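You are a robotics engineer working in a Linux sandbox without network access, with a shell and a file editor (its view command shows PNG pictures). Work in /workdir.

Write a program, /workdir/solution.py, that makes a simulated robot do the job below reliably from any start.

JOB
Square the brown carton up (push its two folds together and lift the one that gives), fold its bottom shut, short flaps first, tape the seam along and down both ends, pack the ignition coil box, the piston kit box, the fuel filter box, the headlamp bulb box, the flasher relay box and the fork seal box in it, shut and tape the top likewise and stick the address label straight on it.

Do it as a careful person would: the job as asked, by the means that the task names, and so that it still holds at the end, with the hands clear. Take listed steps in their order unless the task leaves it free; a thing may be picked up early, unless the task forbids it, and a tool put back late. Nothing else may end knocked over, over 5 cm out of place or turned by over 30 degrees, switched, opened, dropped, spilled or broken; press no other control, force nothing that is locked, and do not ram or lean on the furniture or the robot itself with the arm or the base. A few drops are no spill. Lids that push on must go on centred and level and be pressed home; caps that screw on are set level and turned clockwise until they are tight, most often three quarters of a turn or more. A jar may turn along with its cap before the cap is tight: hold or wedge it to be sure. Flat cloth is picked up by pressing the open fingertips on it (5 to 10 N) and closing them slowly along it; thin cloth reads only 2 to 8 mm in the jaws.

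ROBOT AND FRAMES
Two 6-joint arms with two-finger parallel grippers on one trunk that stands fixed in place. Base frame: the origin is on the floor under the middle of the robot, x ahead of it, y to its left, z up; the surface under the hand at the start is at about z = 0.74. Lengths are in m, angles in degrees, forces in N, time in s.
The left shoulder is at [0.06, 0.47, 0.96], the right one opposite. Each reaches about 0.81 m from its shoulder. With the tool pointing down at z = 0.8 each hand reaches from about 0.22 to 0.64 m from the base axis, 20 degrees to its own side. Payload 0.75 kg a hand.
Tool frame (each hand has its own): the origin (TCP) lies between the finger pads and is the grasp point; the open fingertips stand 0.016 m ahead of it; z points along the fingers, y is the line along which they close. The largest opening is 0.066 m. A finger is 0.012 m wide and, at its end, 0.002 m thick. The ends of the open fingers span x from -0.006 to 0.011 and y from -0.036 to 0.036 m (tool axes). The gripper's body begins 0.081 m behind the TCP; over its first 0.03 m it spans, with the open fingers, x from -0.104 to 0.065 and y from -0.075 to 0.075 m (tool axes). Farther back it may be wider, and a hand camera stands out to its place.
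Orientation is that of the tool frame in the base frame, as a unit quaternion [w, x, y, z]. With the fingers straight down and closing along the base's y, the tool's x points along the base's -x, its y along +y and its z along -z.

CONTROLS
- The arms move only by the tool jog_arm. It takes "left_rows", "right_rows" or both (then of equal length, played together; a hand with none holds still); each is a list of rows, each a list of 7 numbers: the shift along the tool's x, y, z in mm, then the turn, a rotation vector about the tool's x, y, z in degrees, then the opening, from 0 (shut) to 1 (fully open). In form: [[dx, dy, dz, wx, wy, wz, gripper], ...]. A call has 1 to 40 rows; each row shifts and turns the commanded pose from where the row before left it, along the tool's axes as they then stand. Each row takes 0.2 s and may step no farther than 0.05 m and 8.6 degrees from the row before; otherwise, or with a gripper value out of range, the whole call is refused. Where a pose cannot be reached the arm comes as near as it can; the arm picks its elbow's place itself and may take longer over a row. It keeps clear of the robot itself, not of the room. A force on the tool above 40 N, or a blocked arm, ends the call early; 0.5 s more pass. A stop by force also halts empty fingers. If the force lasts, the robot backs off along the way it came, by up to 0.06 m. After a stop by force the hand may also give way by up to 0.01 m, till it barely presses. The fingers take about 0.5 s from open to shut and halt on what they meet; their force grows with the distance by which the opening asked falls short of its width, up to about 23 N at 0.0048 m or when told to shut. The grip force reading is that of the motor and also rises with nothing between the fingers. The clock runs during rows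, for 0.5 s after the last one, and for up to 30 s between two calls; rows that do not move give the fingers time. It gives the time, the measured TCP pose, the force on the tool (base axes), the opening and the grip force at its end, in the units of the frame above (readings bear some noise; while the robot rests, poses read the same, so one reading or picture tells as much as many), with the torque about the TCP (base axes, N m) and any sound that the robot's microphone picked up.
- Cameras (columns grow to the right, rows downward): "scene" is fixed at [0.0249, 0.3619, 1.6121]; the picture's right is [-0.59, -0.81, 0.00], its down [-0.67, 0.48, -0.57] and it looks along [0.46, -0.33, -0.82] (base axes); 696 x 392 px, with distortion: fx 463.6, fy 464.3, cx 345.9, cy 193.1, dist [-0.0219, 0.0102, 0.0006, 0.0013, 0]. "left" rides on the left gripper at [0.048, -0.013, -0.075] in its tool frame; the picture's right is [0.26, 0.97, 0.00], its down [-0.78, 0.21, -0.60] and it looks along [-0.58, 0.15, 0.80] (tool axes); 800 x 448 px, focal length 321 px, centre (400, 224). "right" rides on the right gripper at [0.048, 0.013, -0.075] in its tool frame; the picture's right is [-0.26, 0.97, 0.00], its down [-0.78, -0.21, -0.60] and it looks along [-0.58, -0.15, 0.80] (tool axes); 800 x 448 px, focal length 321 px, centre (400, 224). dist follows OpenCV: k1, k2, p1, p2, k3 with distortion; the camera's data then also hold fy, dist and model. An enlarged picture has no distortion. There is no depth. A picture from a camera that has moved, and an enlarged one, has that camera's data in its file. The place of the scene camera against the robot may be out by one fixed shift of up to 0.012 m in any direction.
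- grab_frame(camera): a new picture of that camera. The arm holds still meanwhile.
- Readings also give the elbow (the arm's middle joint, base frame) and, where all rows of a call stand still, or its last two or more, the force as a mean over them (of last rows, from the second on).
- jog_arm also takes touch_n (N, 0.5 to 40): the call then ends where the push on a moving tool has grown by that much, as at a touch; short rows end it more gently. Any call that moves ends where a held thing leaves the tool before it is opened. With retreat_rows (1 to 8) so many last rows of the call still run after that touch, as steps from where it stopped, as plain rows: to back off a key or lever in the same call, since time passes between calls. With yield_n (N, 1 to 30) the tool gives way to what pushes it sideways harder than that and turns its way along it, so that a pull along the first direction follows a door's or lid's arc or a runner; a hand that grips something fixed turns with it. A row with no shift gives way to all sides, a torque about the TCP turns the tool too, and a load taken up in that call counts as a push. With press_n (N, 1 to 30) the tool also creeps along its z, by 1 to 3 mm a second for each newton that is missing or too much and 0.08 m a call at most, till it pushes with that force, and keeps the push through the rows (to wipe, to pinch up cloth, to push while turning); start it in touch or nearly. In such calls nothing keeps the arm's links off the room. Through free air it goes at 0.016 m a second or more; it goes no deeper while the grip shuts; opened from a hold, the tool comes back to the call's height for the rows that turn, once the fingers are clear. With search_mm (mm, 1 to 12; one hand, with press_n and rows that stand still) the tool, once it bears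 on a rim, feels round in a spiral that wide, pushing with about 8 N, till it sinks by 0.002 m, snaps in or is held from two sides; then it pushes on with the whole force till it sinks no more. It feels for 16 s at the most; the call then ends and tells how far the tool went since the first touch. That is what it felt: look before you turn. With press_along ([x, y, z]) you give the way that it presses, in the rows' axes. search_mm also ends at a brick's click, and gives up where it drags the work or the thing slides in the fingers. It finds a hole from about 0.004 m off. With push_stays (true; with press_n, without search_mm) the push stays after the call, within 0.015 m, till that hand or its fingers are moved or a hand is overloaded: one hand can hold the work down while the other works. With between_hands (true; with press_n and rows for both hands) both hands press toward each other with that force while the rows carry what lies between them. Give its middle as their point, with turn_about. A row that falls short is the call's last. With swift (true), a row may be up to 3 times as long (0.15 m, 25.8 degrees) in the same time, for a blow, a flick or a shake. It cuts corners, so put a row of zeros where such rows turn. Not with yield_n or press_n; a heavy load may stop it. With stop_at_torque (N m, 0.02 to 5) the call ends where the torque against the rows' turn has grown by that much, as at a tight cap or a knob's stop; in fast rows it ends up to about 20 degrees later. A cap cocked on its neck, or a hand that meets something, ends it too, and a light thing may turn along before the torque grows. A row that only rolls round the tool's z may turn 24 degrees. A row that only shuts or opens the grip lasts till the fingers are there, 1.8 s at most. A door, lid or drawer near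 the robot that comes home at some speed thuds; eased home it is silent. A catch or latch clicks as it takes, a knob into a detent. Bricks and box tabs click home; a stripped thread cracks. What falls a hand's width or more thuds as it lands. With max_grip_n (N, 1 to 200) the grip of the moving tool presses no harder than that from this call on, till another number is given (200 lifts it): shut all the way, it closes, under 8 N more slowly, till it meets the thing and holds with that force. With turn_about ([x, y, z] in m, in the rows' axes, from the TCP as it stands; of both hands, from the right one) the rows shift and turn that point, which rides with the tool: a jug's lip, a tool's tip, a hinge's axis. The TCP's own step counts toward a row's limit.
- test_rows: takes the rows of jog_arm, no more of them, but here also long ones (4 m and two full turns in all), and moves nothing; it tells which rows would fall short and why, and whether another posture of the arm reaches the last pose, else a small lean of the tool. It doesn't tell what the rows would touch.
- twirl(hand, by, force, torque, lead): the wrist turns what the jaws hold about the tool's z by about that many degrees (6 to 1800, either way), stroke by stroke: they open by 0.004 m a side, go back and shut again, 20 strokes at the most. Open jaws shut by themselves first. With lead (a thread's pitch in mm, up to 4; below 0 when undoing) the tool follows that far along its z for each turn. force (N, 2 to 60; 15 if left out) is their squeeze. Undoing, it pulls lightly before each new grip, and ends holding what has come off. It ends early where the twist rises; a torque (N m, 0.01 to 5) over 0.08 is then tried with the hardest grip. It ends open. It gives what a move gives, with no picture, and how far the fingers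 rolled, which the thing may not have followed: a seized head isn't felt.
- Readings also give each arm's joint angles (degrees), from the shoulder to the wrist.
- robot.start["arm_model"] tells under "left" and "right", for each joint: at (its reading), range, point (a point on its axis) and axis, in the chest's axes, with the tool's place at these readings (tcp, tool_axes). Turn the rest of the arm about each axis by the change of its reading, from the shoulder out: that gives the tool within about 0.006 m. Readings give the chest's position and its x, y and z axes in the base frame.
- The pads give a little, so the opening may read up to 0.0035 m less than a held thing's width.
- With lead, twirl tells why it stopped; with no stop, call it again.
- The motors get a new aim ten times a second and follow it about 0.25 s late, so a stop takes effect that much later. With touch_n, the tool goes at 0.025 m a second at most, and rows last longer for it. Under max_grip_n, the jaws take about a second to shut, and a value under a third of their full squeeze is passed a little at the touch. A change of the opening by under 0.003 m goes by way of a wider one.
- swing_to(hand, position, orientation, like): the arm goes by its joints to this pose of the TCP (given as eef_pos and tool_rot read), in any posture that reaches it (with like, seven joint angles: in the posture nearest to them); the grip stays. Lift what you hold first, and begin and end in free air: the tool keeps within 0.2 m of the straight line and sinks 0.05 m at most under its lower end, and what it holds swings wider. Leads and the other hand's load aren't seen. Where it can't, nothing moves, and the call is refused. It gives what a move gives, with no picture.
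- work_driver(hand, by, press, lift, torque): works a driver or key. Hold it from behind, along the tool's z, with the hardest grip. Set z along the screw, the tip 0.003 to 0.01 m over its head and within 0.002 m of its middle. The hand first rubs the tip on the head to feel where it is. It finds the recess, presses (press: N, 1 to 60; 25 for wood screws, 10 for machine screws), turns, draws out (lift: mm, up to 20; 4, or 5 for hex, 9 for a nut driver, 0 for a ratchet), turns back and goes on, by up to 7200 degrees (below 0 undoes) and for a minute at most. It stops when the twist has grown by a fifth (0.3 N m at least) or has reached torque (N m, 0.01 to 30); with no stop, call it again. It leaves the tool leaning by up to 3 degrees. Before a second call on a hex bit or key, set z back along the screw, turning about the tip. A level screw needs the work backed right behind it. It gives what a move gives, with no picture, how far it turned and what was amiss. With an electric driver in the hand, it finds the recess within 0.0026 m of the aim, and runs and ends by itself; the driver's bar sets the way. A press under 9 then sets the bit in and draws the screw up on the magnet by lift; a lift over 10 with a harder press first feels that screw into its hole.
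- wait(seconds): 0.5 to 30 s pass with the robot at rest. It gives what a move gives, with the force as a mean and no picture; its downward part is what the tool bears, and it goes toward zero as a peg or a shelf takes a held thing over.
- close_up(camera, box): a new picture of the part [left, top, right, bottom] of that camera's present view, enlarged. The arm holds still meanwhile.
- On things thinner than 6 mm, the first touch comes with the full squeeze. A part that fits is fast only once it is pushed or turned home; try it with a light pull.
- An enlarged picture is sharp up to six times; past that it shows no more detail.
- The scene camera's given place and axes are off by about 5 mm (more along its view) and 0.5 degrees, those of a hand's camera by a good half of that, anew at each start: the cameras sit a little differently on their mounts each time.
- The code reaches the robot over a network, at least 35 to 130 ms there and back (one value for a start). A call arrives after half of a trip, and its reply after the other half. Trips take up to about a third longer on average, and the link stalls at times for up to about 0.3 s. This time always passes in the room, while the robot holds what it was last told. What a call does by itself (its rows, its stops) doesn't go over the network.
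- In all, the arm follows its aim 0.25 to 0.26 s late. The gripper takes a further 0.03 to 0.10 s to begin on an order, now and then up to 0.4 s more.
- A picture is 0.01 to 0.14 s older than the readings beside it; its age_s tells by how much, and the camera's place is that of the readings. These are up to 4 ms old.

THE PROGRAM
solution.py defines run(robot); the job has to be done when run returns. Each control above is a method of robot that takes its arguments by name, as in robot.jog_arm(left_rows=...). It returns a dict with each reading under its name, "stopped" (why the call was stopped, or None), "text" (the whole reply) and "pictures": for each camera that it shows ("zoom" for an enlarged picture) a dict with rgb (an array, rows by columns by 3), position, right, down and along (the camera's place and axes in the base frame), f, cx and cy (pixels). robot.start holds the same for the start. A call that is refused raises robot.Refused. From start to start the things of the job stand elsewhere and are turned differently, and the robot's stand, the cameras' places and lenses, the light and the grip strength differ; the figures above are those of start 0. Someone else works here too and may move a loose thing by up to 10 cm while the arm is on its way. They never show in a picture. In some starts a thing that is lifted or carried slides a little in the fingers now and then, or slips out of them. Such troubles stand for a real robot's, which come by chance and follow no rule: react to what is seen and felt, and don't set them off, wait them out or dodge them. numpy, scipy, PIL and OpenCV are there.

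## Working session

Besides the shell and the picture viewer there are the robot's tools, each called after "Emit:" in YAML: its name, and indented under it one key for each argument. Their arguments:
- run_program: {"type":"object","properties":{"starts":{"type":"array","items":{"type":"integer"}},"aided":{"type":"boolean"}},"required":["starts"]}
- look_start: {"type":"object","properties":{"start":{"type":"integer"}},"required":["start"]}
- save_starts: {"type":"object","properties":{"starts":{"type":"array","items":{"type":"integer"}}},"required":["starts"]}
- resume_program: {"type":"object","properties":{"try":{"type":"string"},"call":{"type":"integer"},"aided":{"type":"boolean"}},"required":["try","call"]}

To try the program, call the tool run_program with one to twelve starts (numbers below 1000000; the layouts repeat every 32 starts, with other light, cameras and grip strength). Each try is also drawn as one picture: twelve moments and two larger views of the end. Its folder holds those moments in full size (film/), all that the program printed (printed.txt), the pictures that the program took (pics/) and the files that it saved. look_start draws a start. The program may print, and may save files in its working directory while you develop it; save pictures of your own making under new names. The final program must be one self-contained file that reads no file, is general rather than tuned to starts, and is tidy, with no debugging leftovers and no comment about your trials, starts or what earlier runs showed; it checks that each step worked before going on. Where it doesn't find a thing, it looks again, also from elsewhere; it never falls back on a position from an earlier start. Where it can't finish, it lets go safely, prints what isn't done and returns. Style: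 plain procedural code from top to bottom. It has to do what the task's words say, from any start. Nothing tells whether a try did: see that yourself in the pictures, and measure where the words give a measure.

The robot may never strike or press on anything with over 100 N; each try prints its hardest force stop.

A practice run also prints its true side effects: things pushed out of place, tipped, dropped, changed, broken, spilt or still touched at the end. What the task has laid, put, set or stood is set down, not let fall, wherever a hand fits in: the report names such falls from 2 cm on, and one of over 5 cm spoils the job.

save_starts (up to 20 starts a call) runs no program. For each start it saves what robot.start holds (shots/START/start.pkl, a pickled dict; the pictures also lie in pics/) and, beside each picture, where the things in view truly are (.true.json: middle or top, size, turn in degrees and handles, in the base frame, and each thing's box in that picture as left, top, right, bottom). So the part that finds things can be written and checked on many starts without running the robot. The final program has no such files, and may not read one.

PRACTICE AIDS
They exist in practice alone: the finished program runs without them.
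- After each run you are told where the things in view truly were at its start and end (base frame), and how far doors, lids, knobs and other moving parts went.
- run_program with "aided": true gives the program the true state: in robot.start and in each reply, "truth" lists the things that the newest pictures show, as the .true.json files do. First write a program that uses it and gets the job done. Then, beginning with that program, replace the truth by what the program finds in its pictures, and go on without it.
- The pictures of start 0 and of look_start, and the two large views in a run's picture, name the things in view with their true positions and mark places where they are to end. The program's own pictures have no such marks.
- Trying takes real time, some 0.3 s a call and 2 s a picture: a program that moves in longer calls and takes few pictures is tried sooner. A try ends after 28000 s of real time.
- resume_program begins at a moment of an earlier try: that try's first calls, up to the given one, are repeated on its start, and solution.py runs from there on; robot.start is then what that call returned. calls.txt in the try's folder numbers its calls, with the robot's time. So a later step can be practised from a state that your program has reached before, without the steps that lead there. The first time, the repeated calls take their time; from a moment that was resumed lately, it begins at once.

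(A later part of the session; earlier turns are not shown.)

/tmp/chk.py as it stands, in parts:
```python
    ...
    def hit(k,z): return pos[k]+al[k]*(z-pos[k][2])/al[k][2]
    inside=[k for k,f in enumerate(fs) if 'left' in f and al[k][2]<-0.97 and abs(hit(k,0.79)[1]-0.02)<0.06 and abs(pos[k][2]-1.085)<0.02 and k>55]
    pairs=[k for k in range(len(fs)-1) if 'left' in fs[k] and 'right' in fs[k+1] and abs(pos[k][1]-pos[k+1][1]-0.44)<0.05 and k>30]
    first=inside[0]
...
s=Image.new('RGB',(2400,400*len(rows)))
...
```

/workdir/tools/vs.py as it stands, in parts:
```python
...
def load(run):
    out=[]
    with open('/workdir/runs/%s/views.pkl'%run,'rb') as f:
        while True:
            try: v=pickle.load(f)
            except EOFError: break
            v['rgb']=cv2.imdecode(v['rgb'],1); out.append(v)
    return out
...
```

View /workdir/view/b.png

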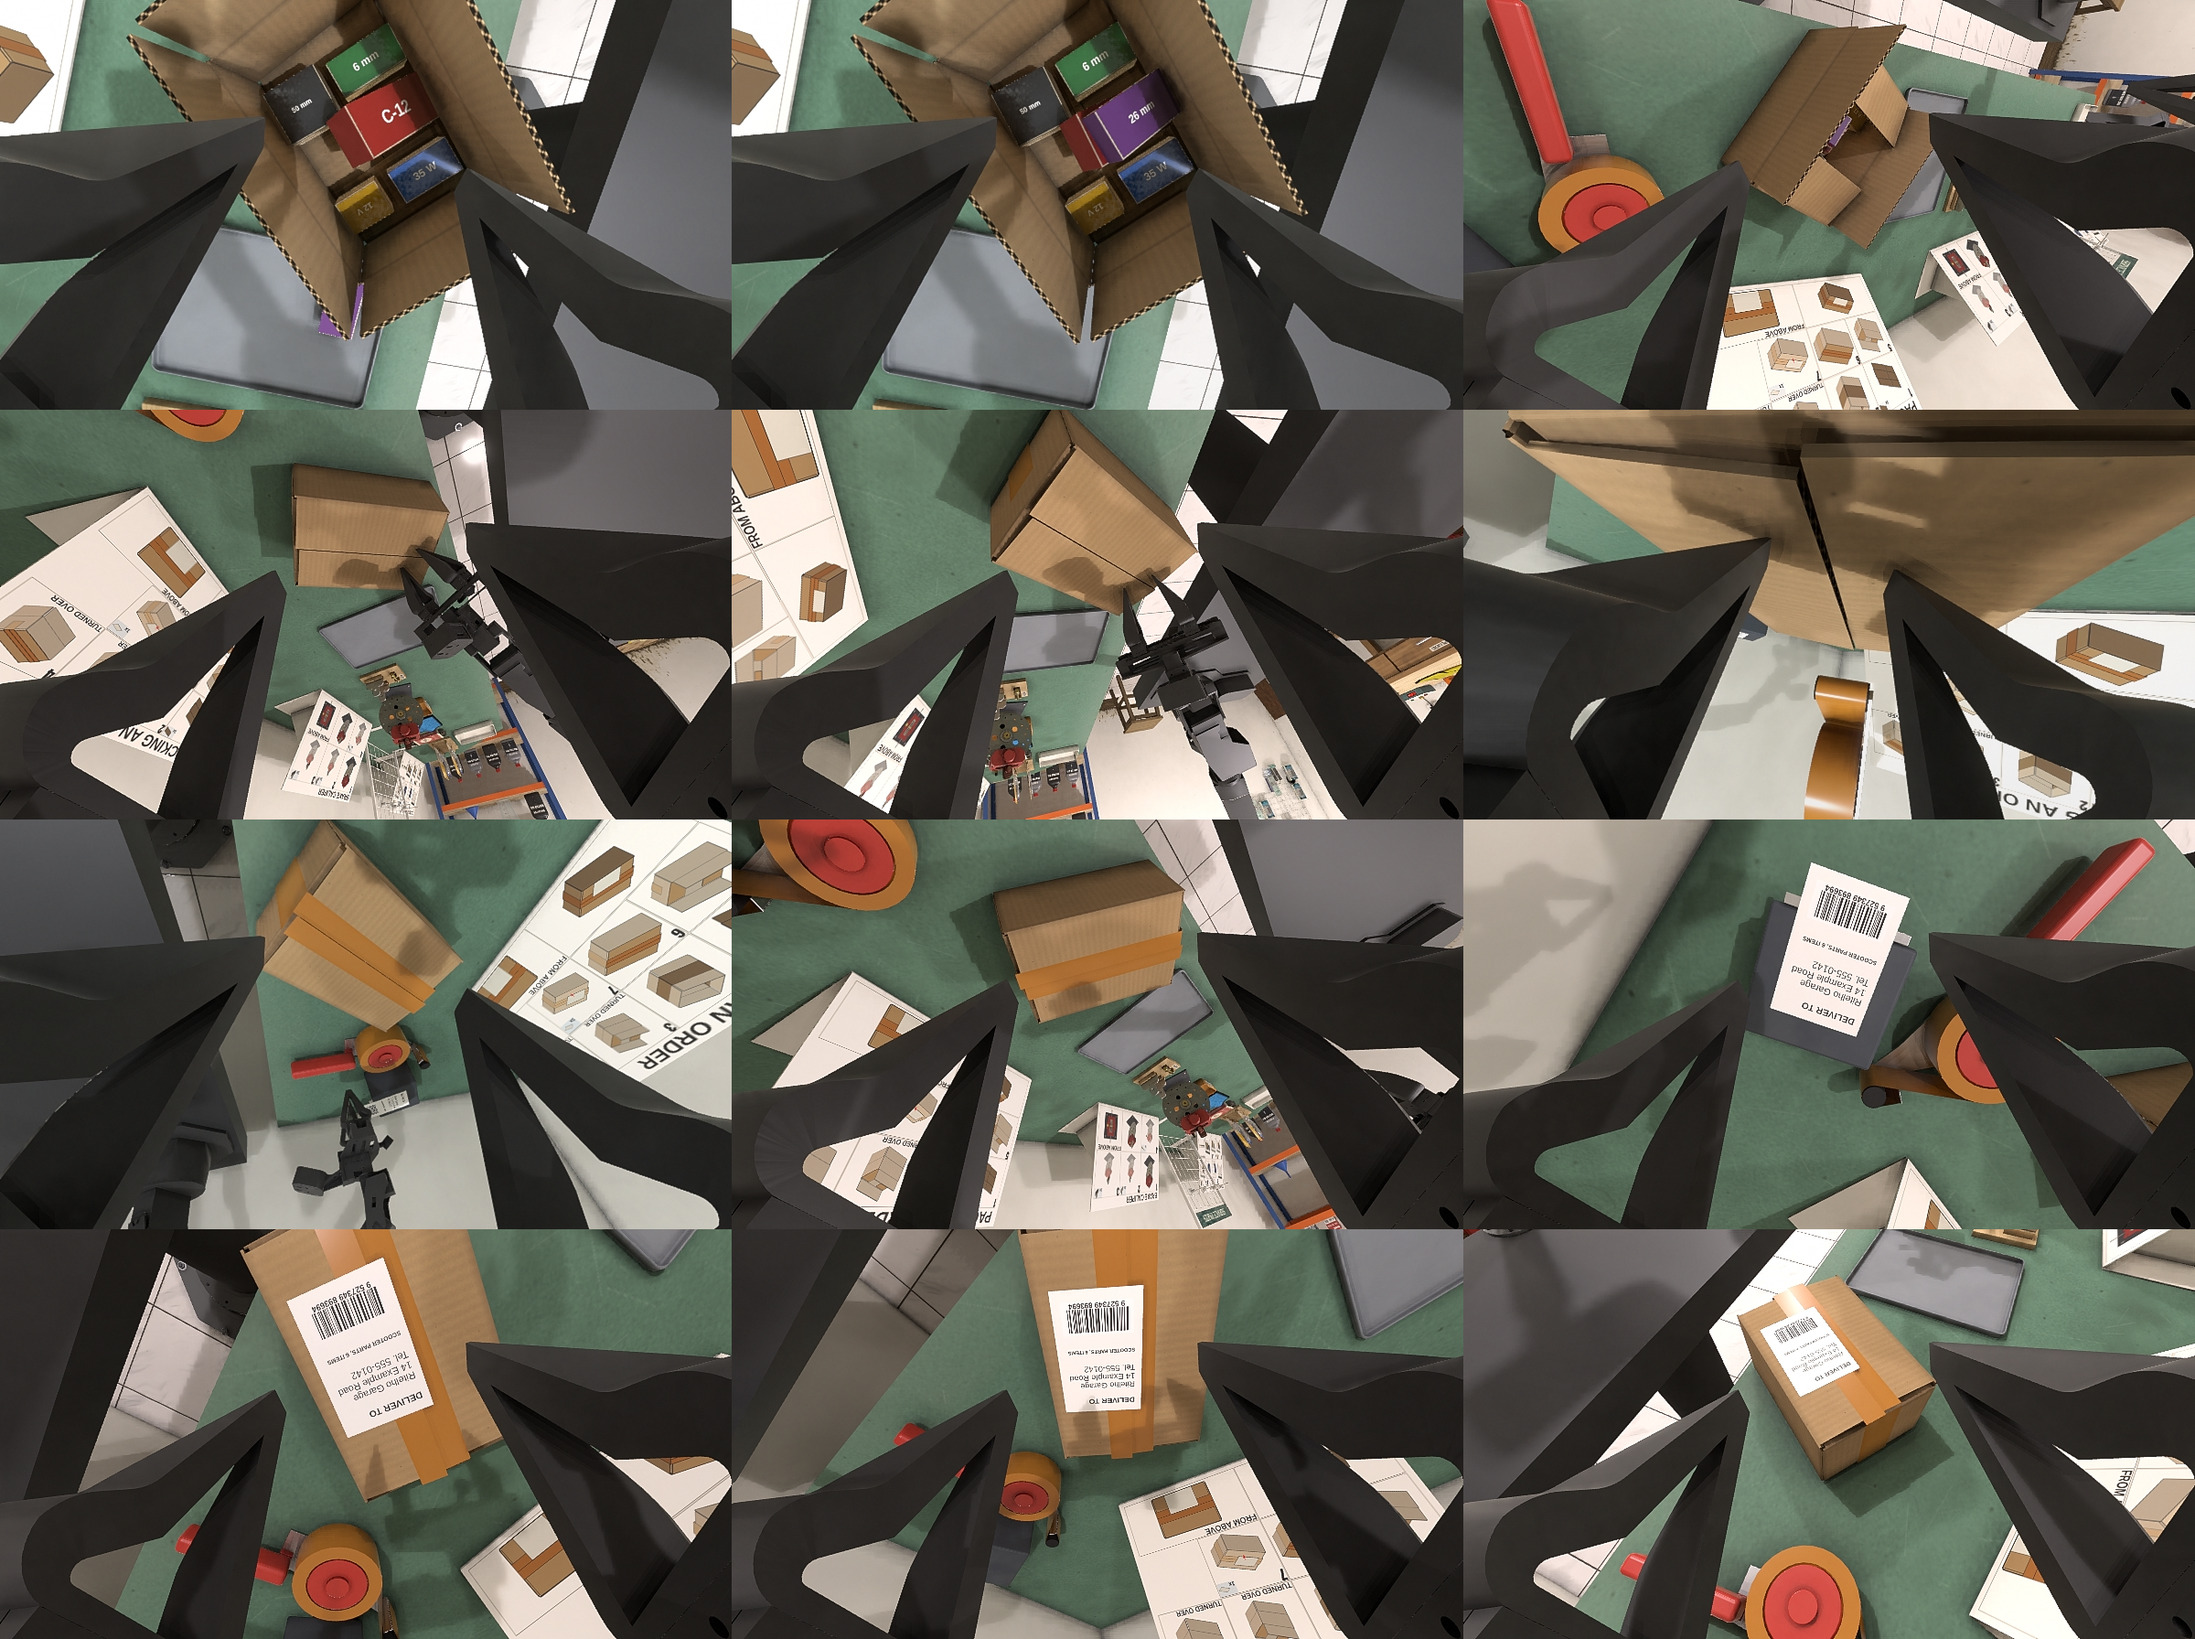

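View /workdir/view/a.png

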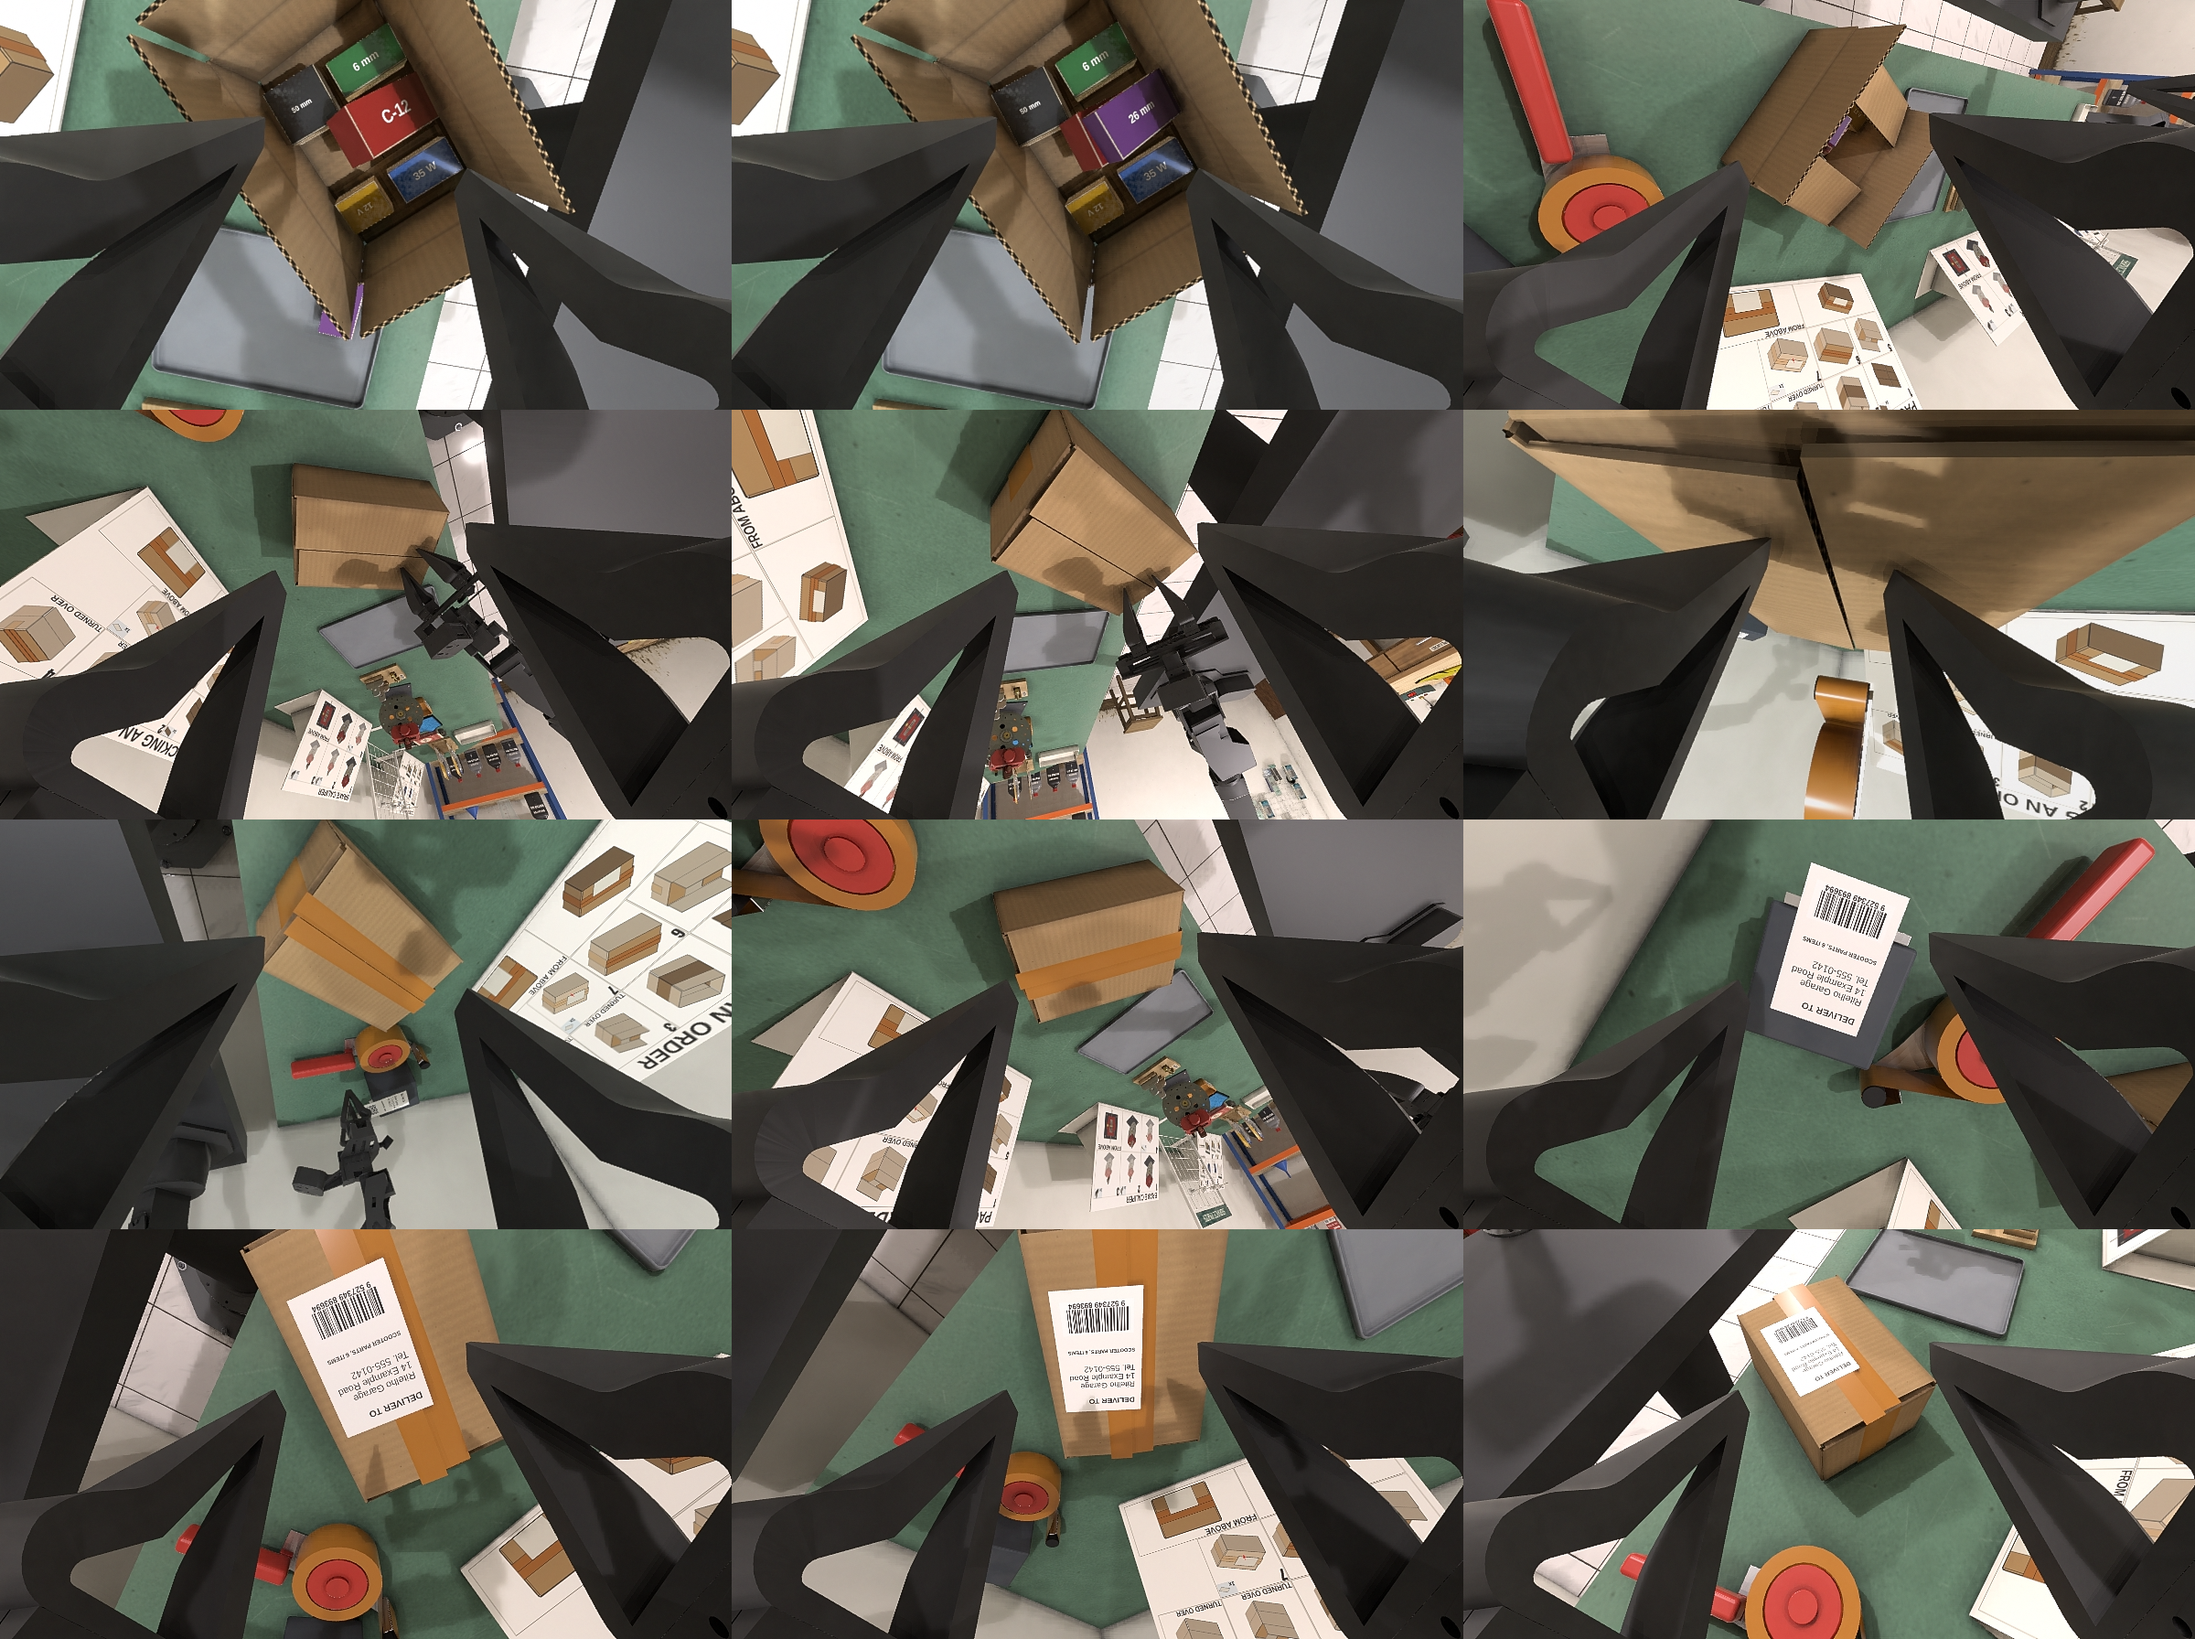

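```bash
cd /workdir && python3 - <<'E'
import json
for n in ('392_left','395_right','408_left','411_right','439_left','577_left','580_left','584_right','727_left','730_right','783_right','787_right'):
    j=json.load(open('runs/097_start48/pics/%s.json'%n)); print(n,[round(x,2) for x in j['position']],[round(x,2) for x in j['along']])
E
sed -i "s/al\[k\]\[2\]<-0.97 and abs(hit(k,0.79)\[1\]-0.02)<0.06 and abs(pos\[k\]\[2\]-1.085)<0.02 and k>55/al[k][2]<-0.9 and abs(pos[k][1]-0.02)<0.09 and pos[k][2]<1.11 and k>42/; s/abs(pos\[k\]\[1\]-pos\[k+1\]\[1\]-0.44)<0.05/abs(pos[k][1]-pos[k+1][1]-0.42)<0.09 and pos[k][2]>1.09 and pos[k][0]<0.34/" /tmp/chk.py; python3 /tmp/chk.py runs/097_start{48,49,50,51} && cp view/a.png view/b.png && python3 /tmp/chk.py runs/097_start{52,53,54,55} && echo ok
```

```text
392_left [0.26, 0.13, 1.21] [0.33, -0.69, -0.65]
395_right [0.31, -0.32, 1.22] [0.38, 0.66, -0.65]
408_left [0.31, 0.2, 1.15] [0.14, -0.65, -0.75]
411_right [0.28, -0.2, 1.13] [0.49, 0.55, -0.68]
439_left [0.37, 0.03, 1.09] [-0.16, 0.1, -0.98]
577_left [0.37, 0.03, 1.08] [0.03, 0.26, -0.96]
580_left [0.31, 0.21, 1.14] [0.39, -0.28, -0.88]
584_right [0.26, -0.2, 1.13] [0.49, 0.62, -0.62]
727_left [0.27, 0.15, 1.14] [0.31, -0.69, -0.65]
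730_right [0.32, -0.31, 1.15] [0.33, 0.72, -0.61]
783_right [0.36, -0.07, 1.08] [0.19, -0.2, -0.96]
787_right [0.29, -0.01, 1.1] [0.46, -0.36, -0.81]
ok
```

```bash
cd /workdir && cmp solution.py final_097.py && echo same && ls -la view/ | head -20
```

```text
same
total 11320
drwxr-xr-x  2 agent agent    4096 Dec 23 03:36 .
drwxr-xr-x 16 agent agent    4096 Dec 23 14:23 ..
-rw-r--r--  1 agent agent 5146491 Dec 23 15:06 a.png
-rw-r--r--  1 agent agent 5117453 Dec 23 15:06 b.png
-rw-r--r--  1 agent agent  443149 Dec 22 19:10 g0.png
-rw-r--r--  1 agent agent  422712 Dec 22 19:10 g1.png
-rw-r--r--  1 agent agent  432753 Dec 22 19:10 g2.png
-rw-r--r--  1 agent agent    5928 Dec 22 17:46 mask.png
```

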